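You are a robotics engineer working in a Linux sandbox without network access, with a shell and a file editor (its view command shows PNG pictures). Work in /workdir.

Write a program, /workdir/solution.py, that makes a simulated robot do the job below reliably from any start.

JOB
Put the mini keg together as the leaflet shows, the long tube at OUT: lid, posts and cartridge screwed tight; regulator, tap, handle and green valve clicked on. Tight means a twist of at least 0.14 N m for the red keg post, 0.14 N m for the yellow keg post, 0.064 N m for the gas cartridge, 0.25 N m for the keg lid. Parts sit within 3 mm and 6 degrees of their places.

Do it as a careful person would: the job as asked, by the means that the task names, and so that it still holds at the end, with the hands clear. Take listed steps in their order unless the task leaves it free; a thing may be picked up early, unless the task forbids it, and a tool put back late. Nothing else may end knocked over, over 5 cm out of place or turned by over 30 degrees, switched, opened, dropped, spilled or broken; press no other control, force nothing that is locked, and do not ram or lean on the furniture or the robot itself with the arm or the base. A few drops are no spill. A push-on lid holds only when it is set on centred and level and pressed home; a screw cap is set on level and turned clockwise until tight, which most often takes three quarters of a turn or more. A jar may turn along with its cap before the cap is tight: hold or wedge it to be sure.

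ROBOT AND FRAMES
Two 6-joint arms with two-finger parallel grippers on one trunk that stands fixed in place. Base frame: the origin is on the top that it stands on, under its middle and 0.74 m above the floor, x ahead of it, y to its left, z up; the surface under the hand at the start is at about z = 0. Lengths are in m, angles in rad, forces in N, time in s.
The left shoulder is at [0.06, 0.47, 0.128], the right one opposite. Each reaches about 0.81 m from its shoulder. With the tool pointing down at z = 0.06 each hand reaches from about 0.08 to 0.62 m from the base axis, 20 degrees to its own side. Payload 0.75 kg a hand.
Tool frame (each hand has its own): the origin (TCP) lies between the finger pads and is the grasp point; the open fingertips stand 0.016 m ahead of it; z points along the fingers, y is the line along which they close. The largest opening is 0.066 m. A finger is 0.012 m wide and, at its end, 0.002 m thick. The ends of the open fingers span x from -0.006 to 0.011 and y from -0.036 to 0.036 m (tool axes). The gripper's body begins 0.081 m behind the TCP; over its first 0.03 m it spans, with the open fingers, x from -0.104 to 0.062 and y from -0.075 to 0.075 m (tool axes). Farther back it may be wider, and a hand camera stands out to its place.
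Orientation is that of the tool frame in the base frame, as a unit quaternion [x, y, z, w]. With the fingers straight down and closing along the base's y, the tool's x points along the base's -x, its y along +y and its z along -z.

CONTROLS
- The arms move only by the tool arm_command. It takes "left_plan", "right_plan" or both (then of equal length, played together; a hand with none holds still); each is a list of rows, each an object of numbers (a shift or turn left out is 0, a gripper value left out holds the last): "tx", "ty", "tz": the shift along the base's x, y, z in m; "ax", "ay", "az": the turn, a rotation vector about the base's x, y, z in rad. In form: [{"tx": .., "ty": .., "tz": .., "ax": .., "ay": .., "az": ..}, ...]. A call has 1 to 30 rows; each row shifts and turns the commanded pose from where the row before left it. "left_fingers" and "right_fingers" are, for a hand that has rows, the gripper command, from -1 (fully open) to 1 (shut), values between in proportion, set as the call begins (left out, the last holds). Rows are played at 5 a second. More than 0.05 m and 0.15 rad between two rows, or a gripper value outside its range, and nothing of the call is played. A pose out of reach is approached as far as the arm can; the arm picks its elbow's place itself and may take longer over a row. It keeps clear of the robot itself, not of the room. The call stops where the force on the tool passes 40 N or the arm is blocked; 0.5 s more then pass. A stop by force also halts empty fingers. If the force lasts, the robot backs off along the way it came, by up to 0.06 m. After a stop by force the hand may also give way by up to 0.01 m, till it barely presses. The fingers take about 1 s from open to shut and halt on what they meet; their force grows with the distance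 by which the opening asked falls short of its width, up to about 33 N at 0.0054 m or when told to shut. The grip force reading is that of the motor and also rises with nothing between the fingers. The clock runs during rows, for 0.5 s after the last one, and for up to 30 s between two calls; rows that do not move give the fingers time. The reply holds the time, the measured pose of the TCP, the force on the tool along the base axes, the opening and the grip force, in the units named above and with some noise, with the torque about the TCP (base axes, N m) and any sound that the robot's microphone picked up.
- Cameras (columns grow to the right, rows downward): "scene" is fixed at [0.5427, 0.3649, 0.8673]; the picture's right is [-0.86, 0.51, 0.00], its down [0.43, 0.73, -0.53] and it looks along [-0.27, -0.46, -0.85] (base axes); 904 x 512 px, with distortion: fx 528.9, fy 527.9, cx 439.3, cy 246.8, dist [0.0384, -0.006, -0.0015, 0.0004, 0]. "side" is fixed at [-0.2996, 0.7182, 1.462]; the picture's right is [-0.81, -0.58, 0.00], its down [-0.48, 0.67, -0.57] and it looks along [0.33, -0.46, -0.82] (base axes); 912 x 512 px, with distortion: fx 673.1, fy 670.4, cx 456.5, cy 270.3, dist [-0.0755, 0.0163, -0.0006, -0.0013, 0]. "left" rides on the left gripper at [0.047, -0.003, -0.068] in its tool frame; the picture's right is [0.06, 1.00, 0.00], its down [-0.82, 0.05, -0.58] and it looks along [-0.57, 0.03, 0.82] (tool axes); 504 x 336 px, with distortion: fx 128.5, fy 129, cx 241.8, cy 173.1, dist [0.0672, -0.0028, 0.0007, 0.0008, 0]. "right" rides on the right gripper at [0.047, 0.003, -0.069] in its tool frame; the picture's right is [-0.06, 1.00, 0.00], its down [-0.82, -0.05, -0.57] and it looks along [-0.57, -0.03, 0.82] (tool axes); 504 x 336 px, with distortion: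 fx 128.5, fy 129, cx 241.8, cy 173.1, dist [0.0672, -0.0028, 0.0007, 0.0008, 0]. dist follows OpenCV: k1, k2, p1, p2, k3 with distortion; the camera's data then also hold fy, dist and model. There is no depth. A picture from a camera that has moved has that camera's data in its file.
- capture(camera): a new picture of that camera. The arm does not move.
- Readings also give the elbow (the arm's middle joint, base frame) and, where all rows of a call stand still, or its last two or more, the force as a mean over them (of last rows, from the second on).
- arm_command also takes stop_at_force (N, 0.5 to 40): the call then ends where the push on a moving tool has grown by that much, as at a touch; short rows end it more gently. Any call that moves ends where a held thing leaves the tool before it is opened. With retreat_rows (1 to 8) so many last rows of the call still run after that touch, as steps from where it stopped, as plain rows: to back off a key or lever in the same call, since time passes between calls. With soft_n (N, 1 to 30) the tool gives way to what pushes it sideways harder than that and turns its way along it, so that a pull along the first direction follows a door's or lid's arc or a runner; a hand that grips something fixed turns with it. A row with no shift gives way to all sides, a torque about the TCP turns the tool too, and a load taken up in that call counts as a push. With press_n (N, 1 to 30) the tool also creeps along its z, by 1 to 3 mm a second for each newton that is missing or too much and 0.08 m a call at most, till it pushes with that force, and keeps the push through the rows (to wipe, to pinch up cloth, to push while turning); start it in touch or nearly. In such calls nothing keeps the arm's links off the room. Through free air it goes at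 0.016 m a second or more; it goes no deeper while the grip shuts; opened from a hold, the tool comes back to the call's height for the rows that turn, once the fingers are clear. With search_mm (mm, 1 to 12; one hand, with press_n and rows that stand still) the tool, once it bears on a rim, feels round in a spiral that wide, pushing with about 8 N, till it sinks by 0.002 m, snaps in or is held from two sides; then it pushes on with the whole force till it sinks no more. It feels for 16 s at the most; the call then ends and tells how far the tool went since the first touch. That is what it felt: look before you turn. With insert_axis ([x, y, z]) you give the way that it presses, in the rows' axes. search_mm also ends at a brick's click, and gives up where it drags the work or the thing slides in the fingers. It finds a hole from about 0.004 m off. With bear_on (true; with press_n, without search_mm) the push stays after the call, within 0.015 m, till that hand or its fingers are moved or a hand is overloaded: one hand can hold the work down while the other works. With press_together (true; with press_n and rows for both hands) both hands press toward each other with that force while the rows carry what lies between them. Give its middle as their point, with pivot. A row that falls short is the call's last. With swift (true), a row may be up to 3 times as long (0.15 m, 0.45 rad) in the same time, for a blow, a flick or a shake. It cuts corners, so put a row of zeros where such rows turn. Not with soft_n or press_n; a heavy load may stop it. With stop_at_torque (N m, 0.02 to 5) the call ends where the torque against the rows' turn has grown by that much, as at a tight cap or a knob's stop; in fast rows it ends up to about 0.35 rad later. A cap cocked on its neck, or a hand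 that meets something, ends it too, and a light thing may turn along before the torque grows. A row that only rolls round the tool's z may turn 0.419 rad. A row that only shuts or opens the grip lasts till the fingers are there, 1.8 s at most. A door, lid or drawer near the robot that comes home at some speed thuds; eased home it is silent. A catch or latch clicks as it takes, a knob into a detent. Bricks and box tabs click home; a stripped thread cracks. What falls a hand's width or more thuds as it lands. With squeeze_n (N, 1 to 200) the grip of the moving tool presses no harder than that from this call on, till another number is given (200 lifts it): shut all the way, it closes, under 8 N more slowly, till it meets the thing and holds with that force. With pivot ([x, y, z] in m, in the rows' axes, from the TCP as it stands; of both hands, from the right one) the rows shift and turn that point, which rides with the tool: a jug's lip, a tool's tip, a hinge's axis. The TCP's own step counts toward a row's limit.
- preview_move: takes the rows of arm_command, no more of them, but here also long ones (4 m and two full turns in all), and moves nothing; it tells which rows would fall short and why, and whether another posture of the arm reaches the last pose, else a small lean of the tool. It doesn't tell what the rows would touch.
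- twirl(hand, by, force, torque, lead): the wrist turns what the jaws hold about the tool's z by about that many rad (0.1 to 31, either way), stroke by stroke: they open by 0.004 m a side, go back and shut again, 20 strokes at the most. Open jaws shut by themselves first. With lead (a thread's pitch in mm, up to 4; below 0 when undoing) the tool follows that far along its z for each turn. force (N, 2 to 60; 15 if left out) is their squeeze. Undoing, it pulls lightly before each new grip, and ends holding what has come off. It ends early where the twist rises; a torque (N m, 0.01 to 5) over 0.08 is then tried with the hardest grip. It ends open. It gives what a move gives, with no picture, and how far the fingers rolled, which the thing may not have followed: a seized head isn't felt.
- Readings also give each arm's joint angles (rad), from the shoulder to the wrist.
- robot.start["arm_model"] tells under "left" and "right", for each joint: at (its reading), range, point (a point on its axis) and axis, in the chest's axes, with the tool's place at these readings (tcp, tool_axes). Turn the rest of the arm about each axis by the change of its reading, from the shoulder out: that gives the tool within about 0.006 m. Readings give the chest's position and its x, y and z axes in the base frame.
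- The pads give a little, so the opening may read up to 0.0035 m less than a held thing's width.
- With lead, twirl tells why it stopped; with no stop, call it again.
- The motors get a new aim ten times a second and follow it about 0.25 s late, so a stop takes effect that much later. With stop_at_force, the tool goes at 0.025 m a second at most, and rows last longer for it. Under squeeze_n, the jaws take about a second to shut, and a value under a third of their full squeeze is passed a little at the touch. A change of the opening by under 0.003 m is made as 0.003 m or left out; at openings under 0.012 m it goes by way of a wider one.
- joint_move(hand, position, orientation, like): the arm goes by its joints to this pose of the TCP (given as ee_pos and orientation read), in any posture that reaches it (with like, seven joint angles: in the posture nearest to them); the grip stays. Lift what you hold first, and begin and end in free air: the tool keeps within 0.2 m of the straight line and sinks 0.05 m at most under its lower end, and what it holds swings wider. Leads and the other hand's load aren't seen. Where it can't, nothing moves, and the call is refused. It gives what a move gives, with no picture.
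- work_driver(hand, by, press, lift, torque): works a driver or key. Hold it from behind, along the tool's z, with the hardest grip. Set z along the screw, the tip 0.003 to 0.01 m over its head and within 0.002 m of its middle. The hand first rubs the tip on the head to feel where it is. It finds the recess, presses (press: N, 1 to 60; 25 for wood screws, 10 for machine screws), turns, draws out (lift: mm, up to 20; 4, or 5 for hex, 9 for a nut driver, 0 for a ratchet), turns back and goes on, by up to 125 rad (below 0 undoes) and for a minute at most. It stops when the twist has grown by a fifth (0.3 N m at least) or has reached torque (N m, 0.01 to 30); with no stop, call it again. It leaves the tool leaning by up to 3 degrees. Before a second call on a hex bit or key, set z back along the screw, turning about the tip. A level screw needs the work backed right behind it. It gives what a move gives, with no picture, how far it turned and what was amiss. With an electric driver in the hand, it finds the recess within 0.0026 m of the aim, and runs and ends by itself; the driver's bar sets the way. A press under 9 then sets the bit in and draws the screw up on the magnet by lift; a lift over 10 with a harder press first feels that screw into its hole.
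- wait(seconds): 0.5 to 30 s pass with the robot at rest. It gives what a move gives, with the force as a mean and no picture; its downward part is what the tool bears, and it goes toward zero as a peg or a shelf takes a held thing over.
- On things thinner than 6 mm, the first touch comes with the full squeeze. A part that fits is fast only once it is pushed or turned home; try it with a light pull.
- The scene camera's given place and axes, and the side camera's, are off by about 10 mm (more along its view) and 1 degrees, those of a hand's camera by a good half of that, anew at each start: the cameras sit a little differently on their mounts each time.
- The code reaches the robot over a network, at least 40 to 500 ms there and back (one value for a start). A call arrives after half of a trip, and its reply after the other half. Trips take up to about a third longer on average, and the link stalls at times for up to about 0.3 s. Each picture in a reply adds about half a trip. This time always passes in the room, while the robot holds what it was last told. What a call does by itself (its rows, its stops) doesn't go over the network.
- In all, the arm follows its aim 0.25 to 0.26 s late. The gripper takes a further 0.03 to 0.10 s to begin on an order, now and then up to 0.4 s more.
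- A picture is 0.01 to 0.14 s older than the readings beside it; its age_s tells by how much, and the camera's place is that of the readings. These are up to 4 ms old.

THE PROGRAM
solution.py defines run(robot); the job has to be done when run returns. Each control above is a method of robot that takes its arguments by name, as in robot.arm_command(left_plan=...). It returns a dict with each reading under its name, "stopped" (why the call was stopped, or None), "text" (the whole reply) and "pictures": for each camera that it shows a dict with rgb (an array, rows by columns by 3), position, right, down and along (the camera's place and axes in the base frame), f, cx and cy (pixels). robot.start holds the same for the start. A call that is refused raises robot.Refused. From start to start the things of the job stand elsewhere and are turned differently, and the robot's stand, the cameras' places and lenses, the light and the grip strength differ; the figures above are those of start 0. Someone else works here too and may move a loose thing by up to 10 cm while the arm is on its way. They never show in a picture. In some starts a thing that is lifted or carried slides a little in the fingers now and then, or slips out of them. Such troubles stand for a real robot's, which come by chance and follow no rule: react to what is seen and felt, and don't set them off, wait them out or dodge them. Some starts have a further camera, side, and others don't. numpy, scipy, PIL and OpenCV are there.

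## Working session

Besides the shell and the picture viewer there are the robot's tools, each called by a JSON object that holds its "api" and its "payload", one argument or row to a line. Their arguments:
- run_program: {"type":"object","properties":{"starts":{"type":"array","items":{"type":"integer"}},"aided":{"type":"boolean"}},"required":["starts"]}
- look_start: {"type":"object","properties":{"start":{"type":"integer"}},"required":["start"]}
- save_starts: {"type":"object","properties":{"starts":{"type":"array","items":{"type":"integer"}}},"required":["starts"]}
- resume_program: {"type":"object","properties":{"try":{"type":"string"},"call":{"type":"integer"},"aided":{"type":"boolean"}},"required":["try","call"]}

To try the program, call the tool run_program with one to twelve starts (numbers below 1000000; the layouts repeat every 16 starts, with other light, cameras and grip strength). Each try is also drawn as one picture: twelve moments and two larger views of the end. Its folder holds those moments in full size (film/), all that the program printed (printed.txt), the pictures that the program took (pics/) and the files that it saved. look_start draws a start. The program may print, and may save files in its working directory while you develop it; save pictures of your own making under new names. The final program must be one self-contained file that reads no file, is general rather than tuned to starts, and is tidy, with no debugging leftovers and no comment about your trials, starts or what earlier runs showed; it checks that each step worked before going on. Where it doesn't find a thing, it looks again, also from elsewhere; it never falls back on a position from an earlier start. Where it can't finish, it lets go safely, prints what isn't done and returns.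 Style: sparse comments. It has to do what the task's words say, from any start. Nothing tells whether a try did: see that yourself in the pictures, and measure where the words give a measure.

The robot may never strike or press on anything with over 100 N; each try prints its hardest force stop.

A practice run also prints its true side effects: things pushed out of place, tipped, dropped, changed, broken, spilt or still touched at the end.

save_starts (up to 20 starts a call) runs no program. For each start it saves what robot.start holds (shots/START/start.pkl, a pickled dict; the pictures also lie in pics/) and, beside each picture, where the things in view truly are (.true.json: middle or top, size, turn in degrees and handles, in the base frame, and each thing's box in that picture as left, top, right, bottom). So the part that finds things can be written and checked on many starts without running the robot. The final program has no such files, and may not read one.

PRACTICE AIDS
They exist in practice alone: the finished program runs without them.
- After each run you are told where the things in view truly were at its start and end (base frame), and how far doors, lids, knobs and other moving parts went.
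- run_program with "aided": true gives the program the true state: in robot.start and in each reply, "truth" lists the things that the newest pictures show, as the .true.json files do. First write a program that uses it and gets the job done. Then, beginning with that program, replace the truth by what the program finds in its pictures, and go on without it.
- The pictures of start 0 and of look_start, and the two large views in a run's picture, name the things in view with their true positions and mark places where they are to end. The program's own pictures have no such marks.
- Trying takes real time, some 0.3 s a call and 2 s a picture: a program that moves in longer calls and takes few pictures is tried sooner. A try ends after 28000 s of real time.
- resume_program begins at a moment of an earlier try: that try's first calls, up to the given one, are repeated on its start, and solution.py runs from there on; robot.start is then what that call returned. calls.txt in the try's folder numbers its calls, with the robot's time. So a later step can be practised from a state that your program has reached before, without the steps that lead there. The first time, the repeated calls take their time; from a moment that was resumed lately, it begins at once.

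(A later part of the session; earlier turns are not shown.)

```bash
cd /workdir && cat src/20_hand.py src/30_kinds.py
```

```text
# ---------------------------------------------------------------- the robot's shape

UPPER_ARM, FOREARM, HAND = np.array([0.05955, 0., 0.3]), 0.3, 0.1997
TOOL = np.array([[0., 0., 1.], [0., 1., 0.], [-1., 0., 0.]])
JOINT_LOW = np.array([-1.2, -1.3, 0.42, -2.9, 0.28, -2.93])
JOINT_HIGH = np.array([1.2, 1.1, 2.75, 2.9, 2.05, 2.93])
WIDE = 0.066
TIP = np.array([3., 0., 16.]) * MM

# One finger in tool axes (mm), y counted from its own tip: edges in sight, then cross-sections
# (z, least and most x, least and most y).
FINGER_EDGES = [((-1.28, 0.21, 16.), (7.23, 0.22, 16.), 5),
                ((8.24, 1.46, 16.34), (18.85, 25., -37.54), 14),
                ((-26.39, 6.92, -52.23), (-1.53, 0.2, 16.01), 16),
                ((18.35, 7.22, -52.42), (10.09, 6.05, -43.53), 4),
                ((-19.58, 8.04, -72.), (-19.17, 7.86, -60.), 4)]
FINGER_CUTS = np.array([(16, -3, 9.3, 0.2, 2), (10, -4, 9.3, 0.8, 4.6), (-37.5, -21, 19, 5.4, 25), (-43, -23, 24.5, 6, 27),
                        (-52, -27, 24.5, 7, 28), (-58, -24, 22, 7.5, 28), (-81, -20, 18.5, 8, 28)])
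# Balls (x, y, z, radius in mm) that cover the rail, the motor and both camera housings.
BODY_BALLS = np.array(
    [(0, y, -95, 18) for y in range(-60, 61, 20)] + [(0, 0, z, 36) for z in (-125, -160, -195)]
    + [(50, 0, -76, 15), (46, 0, -94, 13), (28, 0, -104, 14), (-45, 0, -135, 20)]
    + [(x, y, z, 18) for x, z in ((-74, -102), (-92, -104), (-92, -128)) for y in (-10, 10)]) * MM


def finger_corners(heights):
    z = np.array(heights, float)
    x0, x1, y0, y1 = (np.interp(-z, -FINGER_CUTS[:, 0], c) for c in FINGER_CUTS.T[1:])
    return np.vstack([np.stack([x, y, z], 1) for x in (x0, (x0 + x1) / 2, x1) for y in (y0, y1)]) * MM


def both_fingers(points, opening):
    one = points + [0, opening / 2, 0]
    return np.vstack([one, one * [1, -1, 1]])


def hand_balls(opening):
    points = both_fingers(finger_corners((16, 10, 2, -8, -20, -37, -52, -70)), opening)
    return np.vstack([np.c_[points, np.zeros(len(points))], BODY_BALLS])


def finger_edges(opening):
    P = np.vstack([np.linspace(a, b, n + 2)[1:-1] for a, b, n in FINGER_EDGES]) * MM
    t = np.vstack([np.tile(unit(np.subtract(b, a)), (n, 1)) for a, b, n in FINGER_EDGES])
    return both_fingers(P, opening), np.vstack([t, t * [-1, 1, -1]])


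def mask_fingers(picture, tool, opening):
    picture.free[:] = 1
    for heights in (np.linspace(16, -52, 18), np.linspace(-37, -72, 12)):
        for points in np.split(both_fingers(finger_corners(heights), opening), 2):
            uv = picture.project(carry(tool, points)).round().astype(np.int32)
            cv2.fillConvexPoly(picture.free, cv2.convexHull(uv), 0)
    picture.free = cv2.erode(picture.free, np.ones((5, 5), np.uint8))


def find_mount(picture, mount, opening):
    """Where the camera truly sits on the hand, from where it sees the fingers."""
    P, t = finger_edges(opening)

    def edges(picture, T):
        keep = picture.shows(picture.project(carry(T, P)))
        return carry(T, P[keep]), t[keep] @ T[:3, :3].T

    picture.pose = mount
    steps = grid(span(12, 2), span(12, 2), span(20, 2)) * MM @ mount[:3, :3].T
    fits = [Fit([picture], edges, T, TIP, np.repeat([5 * MM, 0.015], 3), (6, 4, 3, 2, 1.5), sign=-1)
            for T in likeliest([picture], edges, np.eye(4), frame(p=steps), sign=-1)]
    best = max(fits, key=lambda fit: fit.score)
    return inverse(best.pose) @ mount, best.score


def chain(q):
    """Tool frame, elbow and wrist, seen from the shoulder."""
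    upper = turn(Z, q[..., 0]) @ turn(Y, q[..., 1])
    fore = upper @ turn(Y, q[..., 2] - np.pi / 2)
    hand = fore @ turn(X, q[..., 3]) @ turn(Y, q[..., 4]) @ turn(X, q[..., 5])
    elbow = upper @ UPPER_ARM
    wrist = elbow + fore[..., 0] * FOREARM
    return frame(hand @ TOOL, wrist + hand[..., 0] * HAND), elbow, wrist


def unchain(T):
    """Joint angles for tool frames seen from the shoulder; nan where out of reach."""
    w = T[..., :3, 3] - T[..., :3, 2] * HAND
    upper, bend, d = norm(UPPER_ARM), np.arctan2(UPPER_ARM[0], UPPER_ARM[2]), norm(w)
    with np.errstate(invalid='ignore'):
        lift = np.arccos((upper ** 2 + d * d - FOREARM ** 2) / (2 * upper * d))
        fold = np.arccos((upper ** 2 + FOREARM ** 2 - d * d) / (2 * upper * FOREARM))
    waist = np.arctan2(w[..., 1], w[..., 0])
    shoulder = np.arctan2(norm(w[..., :2]), w[..., 2]) - lift - bend
    elbow = np.pi - fold + bend
    fore = turn(Z, waist) @ turn(Y, shoulder + elbow - np.pi / 2)
    M = np.swapaxes(fore, -1, -2) @ T[..., :3, :3] @ TOOL.T
    return np.stack([waist, shoulder, elbow, np.arctan2(M[..., 1, 0], -M[..., 2, 0]),
                     np.arccos(np.clip(M[..., 0, 0], -1, 1)),
                     np.arctan2(M[..., 0, 1], M[..., 0, 2])], -1)


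def jacobian(q, point=np.zeros(3)):
    """How a point of the tool shifts, and how the tool turns, with each joint."""
    T, *moved = chain(q + np.vstack([np.zeros(6), 1e-5 * np.eye(6)]))[0]
    return np.array([difference(T, M, carry(T, point)) for M in moved]).T / 1e-5


def weight_moments(q):
    """The arm's own weight as a moment on the shoulder and on the elbow (N m)."""
    T, elbow, wrist = chain(q)
    out = turn(Z, q[..., 0])[..., 0]
    e, w, z = ((v * out).sum(-1) for v in (elbow, wrist, T[..., :3, 2]))
    on_elbow = 14.4 * (w - e) + 0.67 * z
    return np.stack([on_elbow + 25.2 * e, on_elbow], -1)


def tool_frame(point, heading, tilt=0.):
    """The tool at a point with its camera's side facing heading; tilt leans the hand that way."""
    return frame(turn(Z, heading) @ turn(Y, tilt) @ np.diag([1., -1., -1.]), point)
# ---------------------------------------------------------------- the things of the job

class Solid:
    """A box, or a cylinder along its z, that the arms keep clear of."""

    def __init__(self, place, half, round=False, bore=-1.):
        self.place, self.half, self.round, self.bore = place, np.array(half), round, bore

    def distance(self, points, T=np.eye(4)):
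        P = np.abs(carry(inverse(T @ self.place), points))
        a, b, c = (P[..., k] - self.half[k] for k in range(3))
        if self.round:
            radius = np.hypot(P[..., 0], P[..., 1])
            a, b = radius - self.half[0], self.bore - radius
        outside = np.sqrt(sum(np.maximum(d, 0) ** 2 for d in (a, b, c)))
        return outside + np.minimum(np.maximum(np.maximum(a, b), c), 0)


def drum(radius, z0, z1, place=np.eye(4)):
    half = np.array([radius, radius, (z1 - z0) / 2]) * MM
    return Solid(place @ shift(z=(z0 + z1) / 2 * MM), half, round=True)


def box(low, high, place=np.eye(4)):
    low, high = np.array(low) * MM, np.array(high) * MM
    return Solid(place @ frame(p=(low + high) / 2), (high - low) / 2)


def rod(start, end, radius, colour, soft=()):
    length = norm(np.subtract(end, start))
    return Lathe([(0, 0), (radius, 0), (radius, length), (0, length)], colour,
                 frame(bend(UP, np.subtract(end, start)), np.array(start) * MM), soft)


def filling(body):
    """Cylinders that fill the outside of a turned body."""
    return [drum(max(a[0], b[0]), a[1], b[1], body.place)
            for a, b in zip(body.v / MM, body.v[1:] / MM) if b[1] > a[1]]


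class Kind:
    """The shape of a thing: bodies give its edges, solids its bulk."""

    def __init__(self, name, bodies, solids, middle=(0, 0, 0), rests=(np.eye(4),)):
        self.name, self.bodies, self.solids, self.rests = name, bodies, solids, rests
        self.middle, self.holes, self.holds = np.array(middle) * MM, np.zeros((0, 3)), ()


class Part(Kind):
    """A part, upright on z = 0 as it is to sit.

    lies: (tilt, roll in degrees, likelihood) of the ways it rests;
    grips: (height, width, the hand's shift along its y), in mm."""

    def __init__(self, name, bodies, lies, grips, squeeze=200.):
        self.squeeze, self.odds = squeeze, [odds for _, _, odds in lies]
        self.skin = np.vstack([body.corners() for body in bodies])
        self.height = self.skin[:, 2].max()
        self.grips = np.array(grips) * MM
        turns = [turn(Y, tilt * DEG) @ turn(Z, roll * DEG) for tilt, roll, _ in lies]
        axis_middle = UP * self.height / 2
        rests = [frame(R, -(R @ axis_middle) * [1, 1, 0] - UP * (self.skin @ R[2]).min()) for R in turns]
        super().__init__(name, bodies, sum(map(filling, bodies), []), axis_middle / MM, rests)
        step = np.sqrt(self.height * np.ptp(self.skin[:, 0])) / 4.5
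        self.coats = [(body.colour, *body.surface(step / (1 + (body.colour == 'steel'))))
                      for body in bodies]
        self.round = all(np.array_equal(body.place, np.eye(4)) for body in bodies)


class Thing:
    def __init__(self, kind, pose):
        self.kind, self.pose = kind, pose

    @property
    def middle(self):
        return carry(self.pose, self.kind.middle)

    def distance(self, points):
        return np.min([s.distance(points, self.pose) for s in self.kind.solids], axis=0)


def obstacle(name, *solids):
    return Thing(Kind(name, [], solids), np.eye(4))


def tube(name, length):
    profile = [(0, 0), (3.8, 0), (3.8, length - 2), (7, length - 2), (7, length), (3, length), (3, length - 1)]
    shaft, flange = Lathe(profile[:3], 'mirror', soft=(2,)), Lathe(profile[2:], 'steel', soft=(0, 4))
    return Part(name, [shaft, flange], [(0, 0, 1), (90 - 183 / length, 0, 0.8)], [(length - 1, 14, 0), (length - 17, 7.6, 0)])


def post(name, colour):
    profile = [(0, 13), (8.2, 13), (8.2, 0), (12.9, 0), (12.9, 14.2), (8.7, 14.2), (8.7, 32.8), (3, 32.8),
               (3, 20)]
    return Part(name, [Lathe(profile, colour, soft=(1, 8))], [(90, 0, 1), (0, 0, 1), (180, 0, 0.8)],
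                [(9, 25.8, 0), (25, 17.4, 0)])


def coupler(colour):
    return Lathe([(0, 17), (9.4, 17), (9.4, 0), (15, 0), (15, 17.5), (12.5, 17.5), (12.5, 31), (0, 31)],
                 colour, soft=(1,))


def block(name, x, y, z, holes, floor, holds):
    rims = [Lines(ring(r, 8, z) + [along, 0, 0]) for along, r in holes]
    kind = Kind(name, [Block(x, y, z), *rims], [box((-x / 2, -y / 2, 0), (x / 2, y / 2, z))], (0, 0, z))
    kind.holes, kind.holds = np.array([(along, 0, floor) for along, _ in holes]) * MM, holds
    return kind


DECK, PORT_X, PORT_TOP, NECK_TOP, LID_TOP = 114., 58., 124., 126., 132.
LABEL = np.array([47.5, -34., DECK])
PORT = [(7, DECK), (7, PORT_TOP), (4.7, PORT_TOP), (4.7, 90)]
KEG = Kind('keg', [
    Lathe([(0, 0), (87.6, 0), (87.6, 12), (86, 12), (86, 109.6), (82.2, DECK), (18.2, DECK),
           (18.2, NECK_TOP), (16.2, NECK_TOP), (16.2, 60)], soft=(2, 3, 9)),
    *(Lathe(PORT, place=shift(side * PORT_X * MM), soft=(3,)) for side in (-1, 1)),
    *(rectangle(*LABEL * [side, 1, 1], 12.2, 7) for side in (-1, 1))],
    [drum(88, 0, 14), drum(86, 0, DECK), drum(18, 0, NECK_TOP),
     *(drum(7, 0, PORT_TOP, shift(side * PORT_X * MM)) for side in (-1, 1))], (0, 0, DECK))
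KEG_BULK = Lathe([(0, 0), (90, 0), (90, DECK), (0, DECK)])

LEAN = frame(turn(Y, 30 * DEG))
LEAFLET = Kind('leaflet', [Lines(carry(LEAN, np.array(
    [(0, -210, 310), (0, -210, 0), (0, 210, 0), (0, 210, 310)])), closed=False)],
    [box((0, -212, 0), (120, 212, 315), LEAN)])

GASKET = Part('gasket', [Lathe([(20.2, 0), (27, 0), (27, 6), (20.2, 6), (20.2, 0)], 'orange', soft=(4,))],
              [(0, 0, 1)], [(4.5, 7.6, 23.2), (4.5, 7.6, -23.2)], 15.)
GASKET.solids[0].bore = 20.2 * MM
LID = Part('lid', [Lathe([(19.5, 0), (26.8, 0), (26.8, 14)], 'mirror', soft=(2,)),
                   Lathe([(26.8, 14), (5, 14), (5, 8)], 'steel', soft=(2,))],
           [(0, 0, 1)], [(9, 53.6, 0)])
VALVE = Part('green valve', [Lathe([(0, 0), (4.6, 0), (4.6, 6), (8.7, 6), (8.7, 20.8), (7.5, 22), (0, 22)],
                                   'green', soft=(4, 5))], [(90, 0, 1), (0, 0, 0.8), (180, 0, 0.8)], [(16, 17.4, 0)])
SHORT_TUBE, LONG_TUBE = tube('short tube', 36), tube('long tube', 106)
POPPET = Part('poppet', [Lathe([(0, 0), (2.7, 0), (2.7, 6), (5, 6), (5, 17)], 'mirror', soft=(2, 4)),
                         Lathe([(5, 17), (5, 19), (3, 22), (3, 25), (0, 25)], 'steel', soft=(0, 2))],
              [(0, 0, 1), (90, 0, 0.8)], [(15, 10, 0)])
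RED_POST, YELLOW_POST = post('red post', 'red'), post('yellow post', 'yellow')
REGULATOR = Part('regulator', [
    coupler('steel'), Lathe([(9.6, 31), (9.6, 40), (4.8, 40), (4.8, 32), (0, 32)], 'steel', soft=(3,)),
    rod((0, -12, 34), (0, -22, 34), 13.2, 'black')], [(98.5, -7, 1), (98.5, 187, 1), (0, 0, 0.9)], [(11, 30, 0), (26, 25, 0), (27, 34.5, -4.75), (27, 34.5, 4.75)])
TAP = Part('tap', [
    coupler('black'), rod((0, 0, 31), (0, 0, 41), 2.8, 'steel', (1,)),
    rod((0, -12, 24), (0, -35.5, 24), 2.7, 'steel', (1, 2)), rod((0, -35.5, 24), (0, -47, 11.5), 2.7, 'steel', (1,))],
    [(98, 14, 1), (98, 166, 1), (0, 0, 0.9)], [(11, 30, 0), (26, 25, 0)])
HANDLE = Part('handle', [Lathe([(0, 9), (4, 9), (4, 0), (9.6, 0), (9.6, 10), (12, 44), (9, 50), (0, 50)],
                               'brown', soft=(1,))], [(87, 0, 1), (0, 0, 0.9)], [(40, 23.6, 0)])
CARTRIDGE = Part('cartridge', [Lathe([(0, 0), (4, 0), (4, 8), (8.9, 18.3), (8.9, 56), (4.8, 64), (0, 64)],
                                     'gold', soft=(2, 3, 4))], [(90, 0, 1)], [(36, 17.8, 0), (50, 17.8, 0)])
BLOCKS = [block('tube block', 150, 60, 22, [(-54, 4.5), (-18, 4.5), (18, 3.2), (54, 3.2)], 4,
                (SHORT_TUBE, LONG_TUBE)),
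          block('cartridge block', 50, 50, 30, [(0, 9.5)], 4, (CARTRIDGE,)),
          block('valve block', 44, 44, 16, [(0, 5)], 10, (VALVE,))]
TUBE_BLOCK, CARTRIDGE_BLOCK, VALVE_BLOCK = BLOCKS
PARTS = [GASKET, LID, VALVE, SHORT_TUBE, LONG_TUBE, POPPET, POPPET, RED_POST, YELLOW_POST, REGULATOR, TAP,
         HANDLE, CARTRIDGE]
```

```bash
cd /workdir && cat src/40_arm.py
```

```text
# ---------------------------------------------------------------- moving

DEBUG = 1
SAG = np.array([0., -2.2, -2., 0., 0., 0.]) * 1e-3
FRICTION = np.array([2., 1.3, 1.4, 2., 2., 2.]) * 1e-3
STIFFNESS = np.array([100., 250., 240., 75., 130., 40.])
FINE_SHARE = np.array([2., 1.5, 2.5, 12., 12., 12.]) * 1e-3
FINE_GAIN = np.array([1., 2., 1.2, 0.9, 0.9, 0.9])
ROW_SHIFT, ROW_TURN = 0.048, 0.145
JOINT_COST = np.array([2.5, 2.5, 2., 1., 1.2, 0.8])


class Stopped(Trouble):
    """The robot ended a move by itself."""


def usable(q, spare=0.):
    with np.errstate(invalid='ignore'):
        inside = ((q > JOINT_LOW + spare) & (q < JOINT_HIGH - spare)).all(-1)
        return inside & (q[..., 4] < 1.94 + 0.11 * np.cos(q[..., 5]) - spare)


def effort(a, b):
    return norm((a - b) * JOINT_COST)


class Arm:
    def __init__(self, world, side):
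        self.world, self.side = world, side
        start = world.reading
        model = start['arm_model'][side]
        axes = np.array(model['axis'])
        self.signs = np.array([1, 1, 1, -1, 1, -1]) if axes[0, 2] < 0 else np.ones(6)
        self.signs[0] = np.sign(axes[0, 2])
        self.shoulder = np.round(np.add(model['point'][1], start['chest position']), 3)
        self.facing = -np.sign(self.shoulder[1]) * 0.7
        self.aim = self.nominal(self.angles(model['at']))
        self.told_mount = inverse(self.aim) @ Picture(start['pictures'][side]).pose
        self.seen_mount = self.told_mount
        self.errors = np.zeros(17)
        self.trim = np.zeros((2, 6))
        self.aim_known = False
        self.load = self.grip = None

    def read(self, name):
        return np.array(self.world.reading[f'{self.side}_{name}'])

    def angles(self, reading):
        return np.delete(reading, 2) * self.signs

    @property
    def q(self):
        """The joint angles, sharpened by the finer reading of the tool's position."""
        q = self.angles(self.read('joint angles'))
        J = jacobian(q)[:3]
        miss = self.read('ee_pos') - self.nominal(q)[:3, 3]
        return q + J.T @ np.linalg.solve(J @ J.T + 0.02 * np.eye(3), miss)

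    @property
    def opening(self):
        return float(self.read('opening'))

    @property
    def pose(self):
        return self.tool(self.q)

    def nominal(self, q):
        return frame(p=self.shoulder) @ chain(q)[0]

    # errors: joint offsets (6), give under the arm's weight (2), base shift (3), camera mount (6)

    def bent(self, q, errors):
        give = np.zeros(np.shape(q))
        give[..., 1:3] = weight_moments(q) * errors[6:8]
        return errors[:6] + give

    def tool(self, q, errors=None):
        errors = self.errors if errors is None else errors
        return frame(p=self.shoulder + errors[8:11]) @ chain(q + self.bent(q, errors))[0]

    def mount(self, errors=None):
        return nudged(self.seen_mount, (self.errors if errors is None else errors)[11:], TIP)

    def solve(self, T):
        true = unchain(frame(p=-self.shoulder - self.errors[8:11]) @ T)
        return true - self.bent(true - self.errors[:6], self.errors)

    def reaches(self, q, spare=0.):
        return usable(q - self.facing * np.eye(6)[0], spare)

    def look(self):
        data = self.world.call('capture', camera=self.side)['pictures'][self.side]
        picture = Picture(data)
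        picture.arm, picture.q, picture.opening = self, self.q, self.opening
        self.place_camera(picture)
        mask_fingers(picture, picture.tool, picture.opening)
        return picture

    def place_camera(self, picture):
        picture.tool = self.tool(picture.q)
        picture.pose = picture.tool @ self.mount()

    def lead(self, q, sense):
        """How far the motors' aim has to run ahead of joints that move this way."""
        loads = np.r_[1, weight_moments(q), 1, 1, 1]
        trim = (self.trim[0] * (1 - sense) + self.trim[1] * (1 + sense)) / 2
        return (SAG + FRICTION * sense) * loads + np.eye(6)[1] * 2e-3 * sense + trim

    def send(self, aims, opening=None, **options):
        """Plays tool frames as rows; returns why the robot stopped, if it did."""
        rows = []
        for T in aims:
            step = difference(self.aim, T, self.aim[:3, 3])
            count = int(max(norm(step[:3]) / ROW_SHIFT, norm(step[3:]) / ROW_TURN)) + 1
            rows += [dict(zip(('tx', 'ty', 'tz', 'ax', 'ay', 'az'), (step / count).tolist()))] * count
            self.aim = T
        if opening is not None:
            options[f'{self.side}_fingers'] = float(np.clip(1 - 2 * opening / WIDE, -1, 1))
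        for first in range(0, len(rows), 30):
            reply = self.world.call('arm_command', **{f'{self.side}_plan': rows[first:first + 30]},
                                    **options)
            if reply['stopped']:
                self.aim, self.aim_known = self.nominal(self.q), False
                return reply['stopped']
        return None

    def follow(self, path, rest=1, learn=0., play=2e-3, **options):
        """Goes through joint angles, a row each; learn is the share of the final miss to trim."""
        behind, aims = self.q, []
        for q in path:
            behind = np.clip(behind, q - play, q + play)
            sense = (q - behind) / play
            aims.append(q + self.lead(q, sense))
        stopped = self.send(self.nominal(np.array(aims + aims[-1:] * rest)), **options)
        if stopped and 'stop_at_force' not in options:
            raise Stopped(stopped)
        short = np.clip(path[-1] - self.q, -0.012, 0.012)
        self.trim += learn * short * np.array([(sense < -0.9) + 0.5 * (sense > 0.9),
                                               (sense > 0.9) + 0.5 * (sense < -0.9)])
        return stopped

    def line(self, start, goal, step=0.01, step_turn=0.08):
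        """Tool frames along the straight way, without its start."""
        way = difference(start, goal, start[:3, 3])
        count = int(max(norm(way[:3]) / step, norm(way[3:]) / step_turn)) + 1
        return np.array([nudged(start, way * (k + 1) / count, start[:3, 3]) for k in range(count)])

    def slide(self, goal, step=0.008, **options):
        path = self.solve(self.line(self.pose, goal, step))
        if not self.reaches(path, -0.1).all():
            raise Trouble('out of reach')
        return self.follow(np.vstack([path[:-1], (path[-2:].mean(0) + path[-1]) / 2, path[-1]]), **options)

    def fix_aim(self):
        """Makes the pose that the robot holds known again. The hand has to be in free air."""
        q = self.q
        T = self.nominal(q + self.lead(q, 0))
        v = rotvec(T[:3, :3])
        quaternion = np.r_[unit(v) * np.sin(norm(v) / 2), np.cos(norm(v) / 2)]
        try:
            self.world.call('joint_move', hand=self.side, position=T[:3, 3].tolist(),
                            orientation=quaternion.tolist(), like=self.read('joint angles').tolist())
        except self.world.robot.Refused:
            return
        self.aim, self.aim_known = T, True

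    def travel(self, goal, rest=1, opening=None):
        """Goes to joint angles on a way that clears everything known, slowly where it is close."""
        if not self.aim_known and self.room(self.q) > 0.025:
            self.fix_aim()
        stops, path = self.route(self.q, goal, max(opening or 0, self.opening)), []
        for a, b in zip(stops, stops[1:]):
            q = np.linspace(a, b, int(effort(a, b) / 0.1) + 3)
            T = self.tool(q)
            steps = np.array([difference(A, B, A[:3, 3]) for A, B in zip(T, T[1:])])
            pace = np.clip(self.room(q[1:]) + 0.002, 0.01, 0.03 if self.load else 0.044)
            rows = np.r_[0, np.cumsum(np.maximum((norm(steps[:, :3]) + 0.06 * norm(steps[:, 3:])) / pace,
                                                 norm(steps[:, 3:]) / 0.135))]
            times = np.r_[np.linspace(0, rows[-1], int(rows[-1]) + 2)[1:-1], max(rows[-1] - 0.2, 0), rows[-1]]
            path += list(a + (b - a) * np.interp(times, rows, np.linspace(0, 1, len(q)))[:, None])
        self.trim *= 0.5
        self.follow(path, rest, opening=opening)
        if rest and np.abs(self.q - goal).max() > 0.018:
            self.aim_known = False

    def route(self, start, goal, opening):
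        """The shortest clear way over raised and random stops, checked lazily."""
        ends, dice = np.array([start, goal]), self.world.dice
        at_ends = self.room(ends, opening) - 2.5 * MM
        T = self.tool(ends)
        backed = [shift(z=up) @ T @ shift(z=-back) for up in (0, 0.03, 0.08, 0.15) for back in (0, 0.05)]
        nodes = self.solve(np.vstack(backed[1:]))
        for margin, count in ((0.025, 0), (0.025, 40), (0.02, 150), (0.012, 150), (0.005, 300)):

            def spare(q):
                need = np.minimum((at_ends + 1.6 * margin * effort(q[:, None], ends)).min(1), margin)
                return self.room(q, opening) - need

            def clear(a, b):
                return spare(np.linspace(a, b, int(effort(a, b) / 0.05) + 3)).min() >= 0

            if not count and clear(start, goal):
                return ends
            mixed = start + (goal - start) * np.clip(dice.uniform(-0.5, 1.5, (count, 1)), 0, 1)
            noise = (dice.normal(size=(count, 6)) - np.eye(6)[1]) * dice.uniform(0.03, 0.45, (count, 1))
            tried = np.vstack([nodes, mixed + noise])
            tried = tried[self.reaches(tried)]
            stops = shortest_way(np.vstack([ends, tried[spare(tried) > 0]]), clear) if len(tried) else None
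            if stops is not None:
                return stops
        raise Trouble('no clear way')

    def balls(self, q, opening=None):
        """Centres and radii of balls that cover the hand, the load and the links."""
        hand = hand_balls(self.opening if opening is None else opening)
        _, elbow, wrist = chain(q + self.bent(q, self.errors))
        links = [wrist + (elbow - wrist) * k / 6 for k in range(1, 7)] + [elbow * 0.8, elbow * 0.6]
        centres = [carry(self.tool(q), hand[:, :3]), np.stack(links, -2) + self.shoulder]
        return np.concatenate(centres, -2), np.r_[hand[:, 3], np.full(len(links), 0.04)]

    def room(self, q, opening=None, ignore=()):
        """The least distance from the arm, and from what it holds, to anything else."""
        centres, radii = self.balls(q, opening)
        if self.load:
            skin = carry(self.tool(q) @ self.grip, self.load.kind.skin)
            centres, radii = np.concatenate([centres, skin], -2), np.r_[radii, np.zeros(skin.shape[-2])]
        return self.world.room(centres, radii, self, (self.load, *ignore))

    def settle(self, goal, point, within=0.5 * MM, height=1 * MM, tries=5):
        """Brings a point of the tool to where goal puts it, mostly with the light wrist joints."""
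        weight = 2.5 / np.array([within, within, height, 0.02, 0.02, 0.04])
        for left in range(tries, -1, -1):
            miss = difference(self.pose, goal, carry(self.pose, point))
            note('   settle', miss * 1e3) if DEBUG > 1 else 0
            if not left or norm(miss[:2]) < within and (np.abs(miss * weight) < 2.5).all():
                return miss
            J = jacobian(self.q, point) * weight[:, None]
            step = np.linalg.solve(J.T @ J + np.diag(1 / FINE_SHARE ** 2), J.T @ (weight * miss))
            aim = unchain(frame(p=-self.shoulder) @ self.aim)
            self.send([self.nominal(aim + step * FINE_GAIN)] * 2)

    def set_fingers(self, opening, squeeze=200.):
        self.send([self.aim], opening, squeeze_n=squeeze)

    def strained(self, q, point, force, sense=0.):
        """The aim at which a point of the tool, held at q, presses down with this force."""
        give = -force * jacobian(q, point)[2] / STIFFNESS
        return q + give + self.lead(q, np.clip(sense + give / 0.002, -1, 1))

    def press(self, q, point, forces):
        stopped = self.send([self.nominal(self.strained(q, point, force)) for force in forces])
        if stopped:
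            raise Stopped(stopped)


def shortest_way(nodes, clear):
    """From nodes[0] to nodes[1] over links that pass clear()."""
    cost = effort(nodes[:, None], nodes) + 0.5
    checked = set()
    for _ in range(150):
        total, came = cost[0].copy(), np.zeros(len(nodes), int)
        for _ in range(4):
            via = total[:, None] + cost
            better = via.min(0) < total
            came, total = np.where(better, via.argmin(0), came), np.minimum(total, via.min(0))
        if not np.isfinite(total[1]):
            return None
        way = [1]
        while way[0]:
            way.insert(0, came[way[0]])
        for a, b in zip(way, way[1:]):
            if (a, b) not in checked and not clear(nodes[a], nodes[b]):
                cost[a, b] = cost[b, a] = np.inf
                break
            checked.add((a, b))
        else:
            return nodes[way]
    return None


class World:
    """The robot and everything that it knows of."""

    def __init__(self, robot):
        self.robot, self.reading = robot, robot.start
        self.dice = np.random.default_rng(0)
        self.arms = [Arm(self, side) for side in ('right', 'left')]
        fixtures = [drum(50, 0, 60), drum(32, 0, 1000), box((690, -900, 0), (900, 900, 900)),
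                    box((-300, -900, 0), (900, -640, 900))]
        for arm in self.arms:
            foot = frame(p=arm.shoulder * [1, 1, 0])
            fixtures += [drum(112, 0, 22, foot), drum(65, 0, 150, foot)]
        self.things = [obstacle('stand and walls', *fixtures)]

    def call(self, control, **arguments):
        reply = getattr(self.robot, control)(**arguments)
        if 'clock' in reply:
            self.reading = reply
        return reply

    def other(self, arm):
        return self.arms[arm is self.arms[0]]

    def room(self, centres, radii, arm, ignore=(), table=True):
        least = np.minimum(centres[..., 2] - radii if table else 0.1, np.full(centres.shape[:-1], 0.1))
        flat = centres.reshape(-1, 3)
        low, high = flat.min(0), flat.max(0)
        for thing in self.things:
            for solid in thing.kind.solids if thing not in ignore else ():
                middle = carry(thing.pose, solid.place[:3, 3])
                if norm(middle - np.clip(middle, low, high)) < norm(solid.half) + 0.08:
                    least = np.minimum(least, solid.distance(centres, thing.pose) - radii)
        others, sizes = self.other(arm).balls(self.other(arm).q)
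        for centre, size in zip(others[::4], sizes[::4]):
            if norm(centre - np.clip(centre, low, high)) < 0.2:
                least = np.minimum(least, norm(centres - centre) - radii - size - 0.04)
        return least.min(-1)
```

```bash
cd /workdir && cat src/50_find.py src/55_parts.py
```

```text
# ---------------------------------------------------------------- finding things

WORK_LOW, WORK_HIGH = np.array([0.04, -0.58]), np.array([0.63, 0.335])
GAZE = unit(np.array([-0.27, 0., 1.]))


def peaks(score, count, apart):
    """Indices of the highest places of a map that lie apart by so many cells."""
    score, found = score.copy(), []
    for _ in range(count):
        i, j = np.unravel_index(score.argmax(), score.shape)
        found.append((i, j))
        score[max(i - apart, 0):i + apart + 1, max(j - apart, 0):j + apart + 1] = -np.inf
    return found


def disc_mean(image, inner, outer):
    r = norm(grid(span(outer, 1), span(outer, 1))).reshape(2 * round(outer) + 1, -1)
    kernel = ((r >= inner) & (r <= outer)).astype(np.float32)
    return cv2.filter2D(image.astype(np.float32), -1, kernel / kernel.sum())


def edges_of(kind, blockers=()):
    return lambda picture, T: edge_points(picture, kind.bodies, T, blockers)


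def fit_keg(picture, T, reaches):
    return Fit([picture], edges_of(KEG), T, KEG.middle, np.repeat([0.01, 0.06], 3), reaches)


def spot_keg(picture):
    """The keg in a picture whose camera may be some degrees off: by its deck, neck and labels."""
    xs, ys = np.arange(0.05, 0.65, 0.003), np.arange(-0.5, 0.35, 0.003)
    cells = np.c_[grid(xs, ys), np.full(len(xs) * len(ys), DECK * MM)].reshape(len(xs), -1, 3)
    uv = picture.project(cells)
    light, red, yellow = np.moveaxis(sample(picture.tint(), uv), -1, 0)
    grey = ramp(red + yellow, -0.2, -0.4) * ramp(light, -0.8, -0.3) * picture.shows(uv)
    hole = np.clip(disc_mean(light, 9, 14) - disc_mean(light, 0, 3.5), 0, 1.2)
    score = disc_mean(grey, 9, 24) - disc_mean(grey, 32, 38) + hole * picture.shows(uv) * 0.6
    yaws, scales = grid(np.arange(72) * 5 * DEG, np.arange(0.85, 1.2, 0.05)).T
    marks = np.vstack([(ring(4, 5) + LABEL * [side, 1, 0]) for side in (-1, 1)]
                      + [ring(1.5, 5) + [side * PORT_X, 0, 0] for side in (-1, 1)]) * MM
    fits = []
    for cell in peaks(score, 3, 12):
        spots = cells[cell] + carry(spin(yaws), marks) * scales[:, None, None]
        seen = sample(picture.tint(), picture.project(spots)).reshape(-1, 4, 5, 3).mean(2)
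        match = (np.minimum(seen[:, 0, 1], 0.3) * 3 + np.minimum(seen[:, 1, 2] - seen[:, 1, 1], 0.3)
                 - seen[:, 2:, 0].mean(1) * 0.5)
        k = match.argmax()
        for scale, yaw in grid(scales[k] * np.array([0.94, 1, 1.06]), yaws[k] + np.array([-3, 3]) * DEG):
            deck = picture.eye + (cells[cell] - picture.eye) / scale
            fits.append(fit_keg(picture, frame(turn(Z, yaw), deck - KEG.middle), (8, 6, 4, 3, 2)))
    best = max(fits, key=lambda fit: fit.score)
    return max([fit_keg(picture, best.pose, (reach, 3, 2, 1.5)) for reach in (3, 6, 9)],
               key=lambda fit: fit.score)


def calibrate(arms, sights, keg):
    """Fits the arms' errors and the keg's place to (picture, fit) pairs of the keg."""
    doubt = np.r_[0.012, 0.02, 0.02, 0.05, 0.04, 0.07, 0.002, 0.002, [1.5 * MM] * 3,
                  [0.25 * MM] * 3, [0.003] * 3]
    doubt = np.r_[0.1, 0.1, 1., np.tile(doubt, len(arms))]
    seen = np.array([inverse(picture.pose) @ fit.alone for picture, fit in sights])
    angles = np.array([picture.q for picture, _ in sights])
    owner = np.array([arms.index(picture.arm) for picture, _ in sights])
    slack = np.diag(np.repeat([0.3 * MM, 0.003], 3) ** 2)
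    roots = np.array([np.linalg.cholesky(np.linalg.inv(np.linalg.inv(fit.H + np.eye(6)) + slack)).T
                      for _, fit in sights])
    start = keg.pose

    def placed(x):
        return shift(x[0], x[1]) @ start @ spin(x[2])

    def misses(x):
        T, out = placed(x), np.zeros((len(sights), 6))
        for k, arm in enumerate(arms):
            errors, own = x[3 + 17 * k:20 + 17 * k], np.flatnonzero(owner == k)
            for i, S in zip(own, arm.tool(angles[own], errors) @ arm.mount(errors) @ seen[own]):
                out[i] = roots[i] @ difference(T, S, carry(T, KEG.middle))
        return out

    x = np.concatenate([np.zeros(3)] + [arm.errors for arm in arms])
    for _ in range(8):
        miss = misses(x)
        weight = np.repeat(1 / np.sqrt(1 + (miss ** 2).sum(1) / 25), 6)
        J = np.stack([(misses(x + 1e-4 * d) - miss).ravel() / 1e-4 for d in np.diag(doubt)], 1)
        x = x - doubt * np.linalg.solve(J.T @ (J * weight[:, None]) + np.eye(len(x)),
                                        J.T @ (weight * miss.ravel()) + x / doubt)
    for k, arm in enumerate(arms):
        arm.errors = x[3 + 17 * k:20 + 17 * k]
    keg.pose = placed(x)
    return norm(misses(x))


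def viewpoints(arm, point, distances, tilts, room=0.03, headings=18):
    """Joint angles and camera places from which the hand's camera looks at a point."""
    heading, tilt, distance = grid(np.arange(headings) * 2 * np.pi / headings, np.array(tilts) * DEG, distances).T
    T = tool_frame(np.zeros(3), heading, tilt)
    eyes = point - T[:, :3, :3] @ GAZE * distance[:, None]
    T[:, :3, 3] = eyes - T[:, :3, :3] @ arm.mount()[:3, 3]
    q = arm.solve(T)
    keep = arm.reaches(q, 0.05)
    q, eyes = q[keep], eyes[keep]
    keep = arm.room(q) > room if len(q) else []
    return q[keep], eyes[keep]
# ---------------------------------------------------------------- telling the parts apart

CELL = 0.0025
VIEW_SLACK = (0.4 * MM, 0.003)


def likeness(colour, tint):
    """How well tints fit a material, from 0 to 1. A mirror shows the wood, but darker."""
    light, red, yellow = np.moveaxis(tint, -1, 0)
    warm, hue = red + yellow, red - 0.6 * yellow
    limits = {
        'steel': [(warm, -0.12, -0.35), (np.abs(hue), 0.25, 0.12), (light, -1.1, -0.6)],
        'black': [(light, -0.3, -0.8), (warm, 0.05, -0.2)],
        'mirror': [(light, 0, -0.3), (np.abs(hue), 0.15, 0.08)],
        'green': [(hue, -0.15, -0.4), (red, -0.15, -0.35)],
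        'yellow': [(hue, -0.08, -0.25), (red, -0.45, -0.3)],
        'gold': [(hue, -0.03, -0.15), (red, -0.4, -0.25)],
        'red': [(hue, 0.25, 0.45)],
        'orange': [(red, 0.08, 0.22), (hue, 0.02, 0.08), (hue, 0.55, 0.4)],
        'brown': [(hue, 0.03, 0.08), (hue, 0.35, 0.25), (light, 0.1, -0.2)]}
    return np.prod([ramp(*limit) for limit in limits[colour]], axis=0)


def blockers_of(things):
    return [(thing.kind.bodies, thing.pose) for thing in things if thing.kind.bodies]


def best_views(pictures, point, blockers, count):
    """The nearest pictures that show a point and its surroundings."""
    around = point + ring(0.012, 5)
    showing = [p for p in pictures if p.shows(p.project(around)).sum() > 3]
    showing.sort(key=lambda p: norm(p.eye - point))
    return list(itertools.islice((p for p in showing if hidden(p.eye, around, blockers).sum() < 2), count))


class Ground:
    """A patch of a level surface, and the pictures' views of it past the keg."""

    def __init__(self, pictures, low, high, level=0., keg=None):
        self.xs, self.ys = (np.arange(a, b, CELL) for a, b in zip(low, high))
        self.pictures, self.level, self.masks = pictures, level, []
        for picture in pictures:
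            mask = picture.free.copy()
            if keg:
                uv = picture.project(carry(keg.pose, KEG.bodies[0].corners(24)))
                cv2.fillConvexPoly(mask, cv2.convexHull(uv.round().astype(np.int32)), 0)
            self.masks.append(cv2.erode(mask, np.ones((3, 3), np.uint8), borderValue=0))

    def chart(self, height, measure):
        """The mean over the pictures of a measure of tint, at a height above each cell."""
        cells = grid(self.xs, self.ys, [self.level + height]).reshape(len(self.xs), -1, 3)
        total = weights = 0.
        for picture, mask in zip(self.pictures, self.masks):
            uv = picture.project(cells.astype(np.float32))
            weight = sample(mask, uv, cv2.INTER_NEAREST) / (norm(cells - picture.eye) / 0.3) ** 3
            total, weights = total + weight * measure(sample(picture.tint(), uv)), weights + weight
        return total / (weights + 0.15)

    def covers(self, point):
        return self.xs[0] < point[0] < self.xs[-1] and self.ys[0] < point[1] < self.ys[-1]

    def places(self, score, count, apart):
        return [np.array([self.xs[i], self.ys[j], self.level])
                for i, j in peaks(score, count, int(apart / CELL)) if score[i, j] > 0.08]


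def colour_score(kind, poses, pictures, blockers):
    """For a stack of poses: how well the part's colours show on it, and not around it."""
    sums = np.zeros((4, len(poses)))
    for picture in pictures:
        for colour, points, normals in kind.coats:
            P, N = carry(poses, points), normals @ np.swapaxes(poses[:, :3, :3], 1, 2)
            facing = (unit(picture.eye - P) * N).sum(-1) / (4 if colour == 'mirror' else 1)
            seen = ~hidden(picture.eye, P[len(P) // 2], blockers) / norm(picture.eye - P)
            ray = unit(P - picture.eye)
            side = N - ray * (N * ray).sum(-1, keepdims=True)
            for k, (where, weight) in enumerate(((P, np.maximum(facing, 0)),
                                                 (P + unit(side) * 0.005, (norm(side) > 0.9) * (colour != 'mirror')))):
                uv = picture.project(where)
                weight = weight * seen * picture.shows(uv)
                sums[2 * k] += (weight * likeness(colour, sample(picture.tint(), uv))).sum(1)
                sums[2 * k + 1] += weight.sum(1)
    return sums[0] / (sums[1] + 1) - 0.6 * sums[2] / (sums[3] + 1)


def fit_resting(kind, T, pictures, blockers, reaches=(3, 2, 1.5), start=None):
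    tilt = 0.004 if abs(T[2, 2]) > 0.99 else 0.05
    doubt = np.array([0.006, 0.006, 0.003, tilt, tilt, 0.2])
    return Fit(pictures, edges_of(kind, blockers), T, kind.middle, doubt, reaches, slack=VIEW_SLACK, start=start)


def merit(kind, fit, pictures, blockers):
    return np.sqrt(max(colour_score(kind, fit.pose[None], pictures, blockers)[0], 0) * fit.score)


def refit(part, pictures, blockers):
    """Sets a part's pose from close pictures; it may be some millimetres off. Returns the merit."""
    kind, T = part.kind, part.pose
    moves = frame(p=grid(*[span(6, 1.2)] * 3) * MM)
    fits = [fit_resting(kind, T, pictures, blockers, (4, 3, 2, 1.5))]
    fits += [fit_resting(kind, T, pictures, blockers, (2, 1.5, 1.5), start)
             for start in likeliest(pictures, edges_of(kind, blockers), T, moves)]
    merits = [merit(kind, fit, pictures, blockers) for fit in fits]
    part.pose = fits[np.argmax(merits)].pose
    return max(merits)


class Guess(Thing):
    """A part's likeliest pose near a place, for one way of resting."""

    def __init__(self, kind, rest, place, pictures, blockers, odds=1.):
        upright = kind.round and abs(rest[2, 2]) > 0.95
        reach = 0.004 if kind.round else 0.01
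        x, y, yaw = grid(span(reach, reach / 2), span(reach, reach / 2),
                         [0] if upright else np.arange(24) * 15 * DEG).T
        poses = frame(p=place) @ shift(x, y) @ spin(yaw) @ rest
        views = best_views(pictures, place + UP * carry(rest, kind.skin)[:, 2].max(), blockers, 4)
        self.kind, self.pose, self.score = kind, poses[0], 0.
        if not views:
            return
        colours = colour_score(kind, poses, views[:3], blockers)
        starts = [colours.argmax(), (colours - (np.cos(yaw - yaw[colours.argmax()]) > 0)).argmax()]
        for k in starts[:1 if upright else 2] if colours.max() > 0.15 else ():
            fit = fit_resting(kind, poses[k], views, blockers)
            score = merit(kind, fit, views, blockers) * (1 - 0.25 / len(views) ** 2) * odds
            if score > self.score:
                self.pose, self.score = fit.pose, score


def guesses_for(kind, ground, known, count=3):
    blockers = blockers_of(known)
    colour, points, _ = max((c for c in kind.coats if c[0] != 'mirror'), key=lambda c: len(c[1]))
    holes = [hole for thing in known if kind in thing.kind.holds for hole in carry(thing.pose, thing.kind.holes)]
    found = [Guess(kind, np.eye(4), hole, ground.pictures, blockers) for hole in holes if ground.covers(hole)]
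    charts = {}
    for rest, odds in zip(kind.rests, kind.odds):
        P = carry(rest, points)
        height = round(np.percentile(P[:, 2], 75) / 0.004) * 0.004
        if height not in charts:
            charts[height] = ground.chart(height, lambda tint: likeness(colour, tint))
        r = norm(P[:, :2] - P[:, :2].mean(0)) / CELL
        inner, outer = (r.min(), r.max()) if kind is GASKET else (0, np.percentile(r, 70))
        score = disc_mean(charts[height], inner, outer) - disc_mean(charts[height], r.max() + 1, r.max() + 4)
        found += [Guess(kind, rest, place, ground.pictures, blockers, odds)
                  for place in ground.places(score, count + 3 * (colour == 'steel'), 0.015)
                  if not any(len(t.kind.holes) and t.distance(place + UP * 0.008) < -3 * MM for t in known)]
    return found


def overlap(a, b):
    """Whether two things would lie in each other."""
    core = carry(a.pose, np.linspace(0.15, 0.85, 5)[:, None] * 2 * a.kind.middle)
    return a.kind is not GASKET and b.distance(core).min() < 2 * MM


def find_parts(kinds, ground, known, least=0.3):
    """The best fitting parts, as many of each kind as kinds holds, each in a place of its own."""
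    wanted, found = list(kinds), []
    guesses = sum((guesses_for(kind, ground, known) for kind in dict.fromkeys(kinds)), [])
    ground.guesses = guesses
    for guess in sorted(guesses, key=lambda guess: -guess.score):
        others = found + [thing for thing in known if not len(thing.kind.holes)]
        if guess.score > least and guess.kind in wanted and not any(
                overlap(guess, other) or other in found and overlap(other, guess) for other in others):
            wanted.remove(guess.kind)
            found.append(guess)
    return found


def edge_score(kind, poses, pictures):
    total, count = 0., 5.
    for picture in pictures:
        eye = carry(inverse(poses[0]), picture.eye)
        P, t = kind.bodies[0].outline(eye, max(norm(kind.solids[0].half) / 8, 0.006))
        uv, normal = edge_normals(picture, carry(poses, P), t @ np.swapaxes(poses[:, :3, :3], 1, 2))
        seen = picture.shows(uv)
        strength = np.max([picture.slope(uv + k * normal, normal) for k in (-1.5, 0, 1.5)], axis=0)
        total, count = total + (np.minimum(strength, 0.25) * seen).sum(1), count + seen.sum(1)
    return total / count


def fit_flat(kind, T, pictures, blockers, reaches=(4, 3, 2)):
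    doubt = np.array([0.01, 0.01, 0.002, 0.002, 0.002, 0.1])
    return Fit(pictures, edges_of(kind, blockers), T, kind.middle, doubt, reaches, slack=VIEW_SLACK)


def find_block(kind, ground, known, parts):
    """A block, by the edges of its top round a dark hole or a standing part."""
    light = ground.chart(kind.middle[2], lambda tint: np.clip(tint[..., 0], -1, 0.4))
    dark = disc_mean(light, 5, 7) - disc_mean(light, 0, 1) - 2 * np.abs(disc_mean(light, 5, 7) - 0.25)
    places = ground.places(dark + 0.5, 8, 0.02) + [p.pose[:3, 3] * [1, 1, 0] for p in parts if p.pose[2, 2] > 0.95]
    blockers, tried = blockers_of(known), []
    for place in places:
        views = best_views(ground.pictures, place + kind.middle, blockers, 4)
        turns = frame(p=place) @ spin(np.arange(120) * 3 * DEG)
        poses = np.vstack([turns @ shift(-hole[0]) for hole in kind.holes[:2]])
        if views and not any(thing.distance(place + UP * 0.005) < 0 for thing in known):
            scores = edge_score(kind, poses, views)
            tried.append((scores.max(), poses[scores.argmax()], views))
    fits = [fit_flat(kind, T, views, blockers) for _, T, views in sorted(tried, key=lambda t: -t[0])[:3]]
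    best = max(fits, key=lambda fit: fit.score, default=None)
    if best:
        thing = Thing(kind, best.pose)
        thing.score = best.score
        return thing


def find_leaflet(pictures, keg):
    x, y, yaw = grid(np.arange(0.38, 0.64, 0.008), np.arange(-0.26, 0.1, 0.012), span(12, 4) * DEG).T
    poses = shift(x, y) @ spin(yaw)
    face = np.vstack([grid([0], span(200, 50), [12]), grid([0], [-198, 198], [60, 120])]) * MM
    beside = np.vstack([grid([-12], span(200, 50), [0]), grid([-5], [-235, 235], [0, 10])]) * MM
    score = 0.
    for picture in pictures:
        for points, sign in ((carry(LEAN, face), 1), (beside, -1)):
            uv = picture.project(carry(poses, points))
            white = likeness('steel', sample(picture.tint(), uv))
            score = score + sign * ((white - 0.5) * picture.shows(uv)).sum(1)
    T = poses[score.argmax()]
    return fit_flat(LEAFLET, T, pictures, blockers_of([keg]), (8, 5, 3, 2))
```

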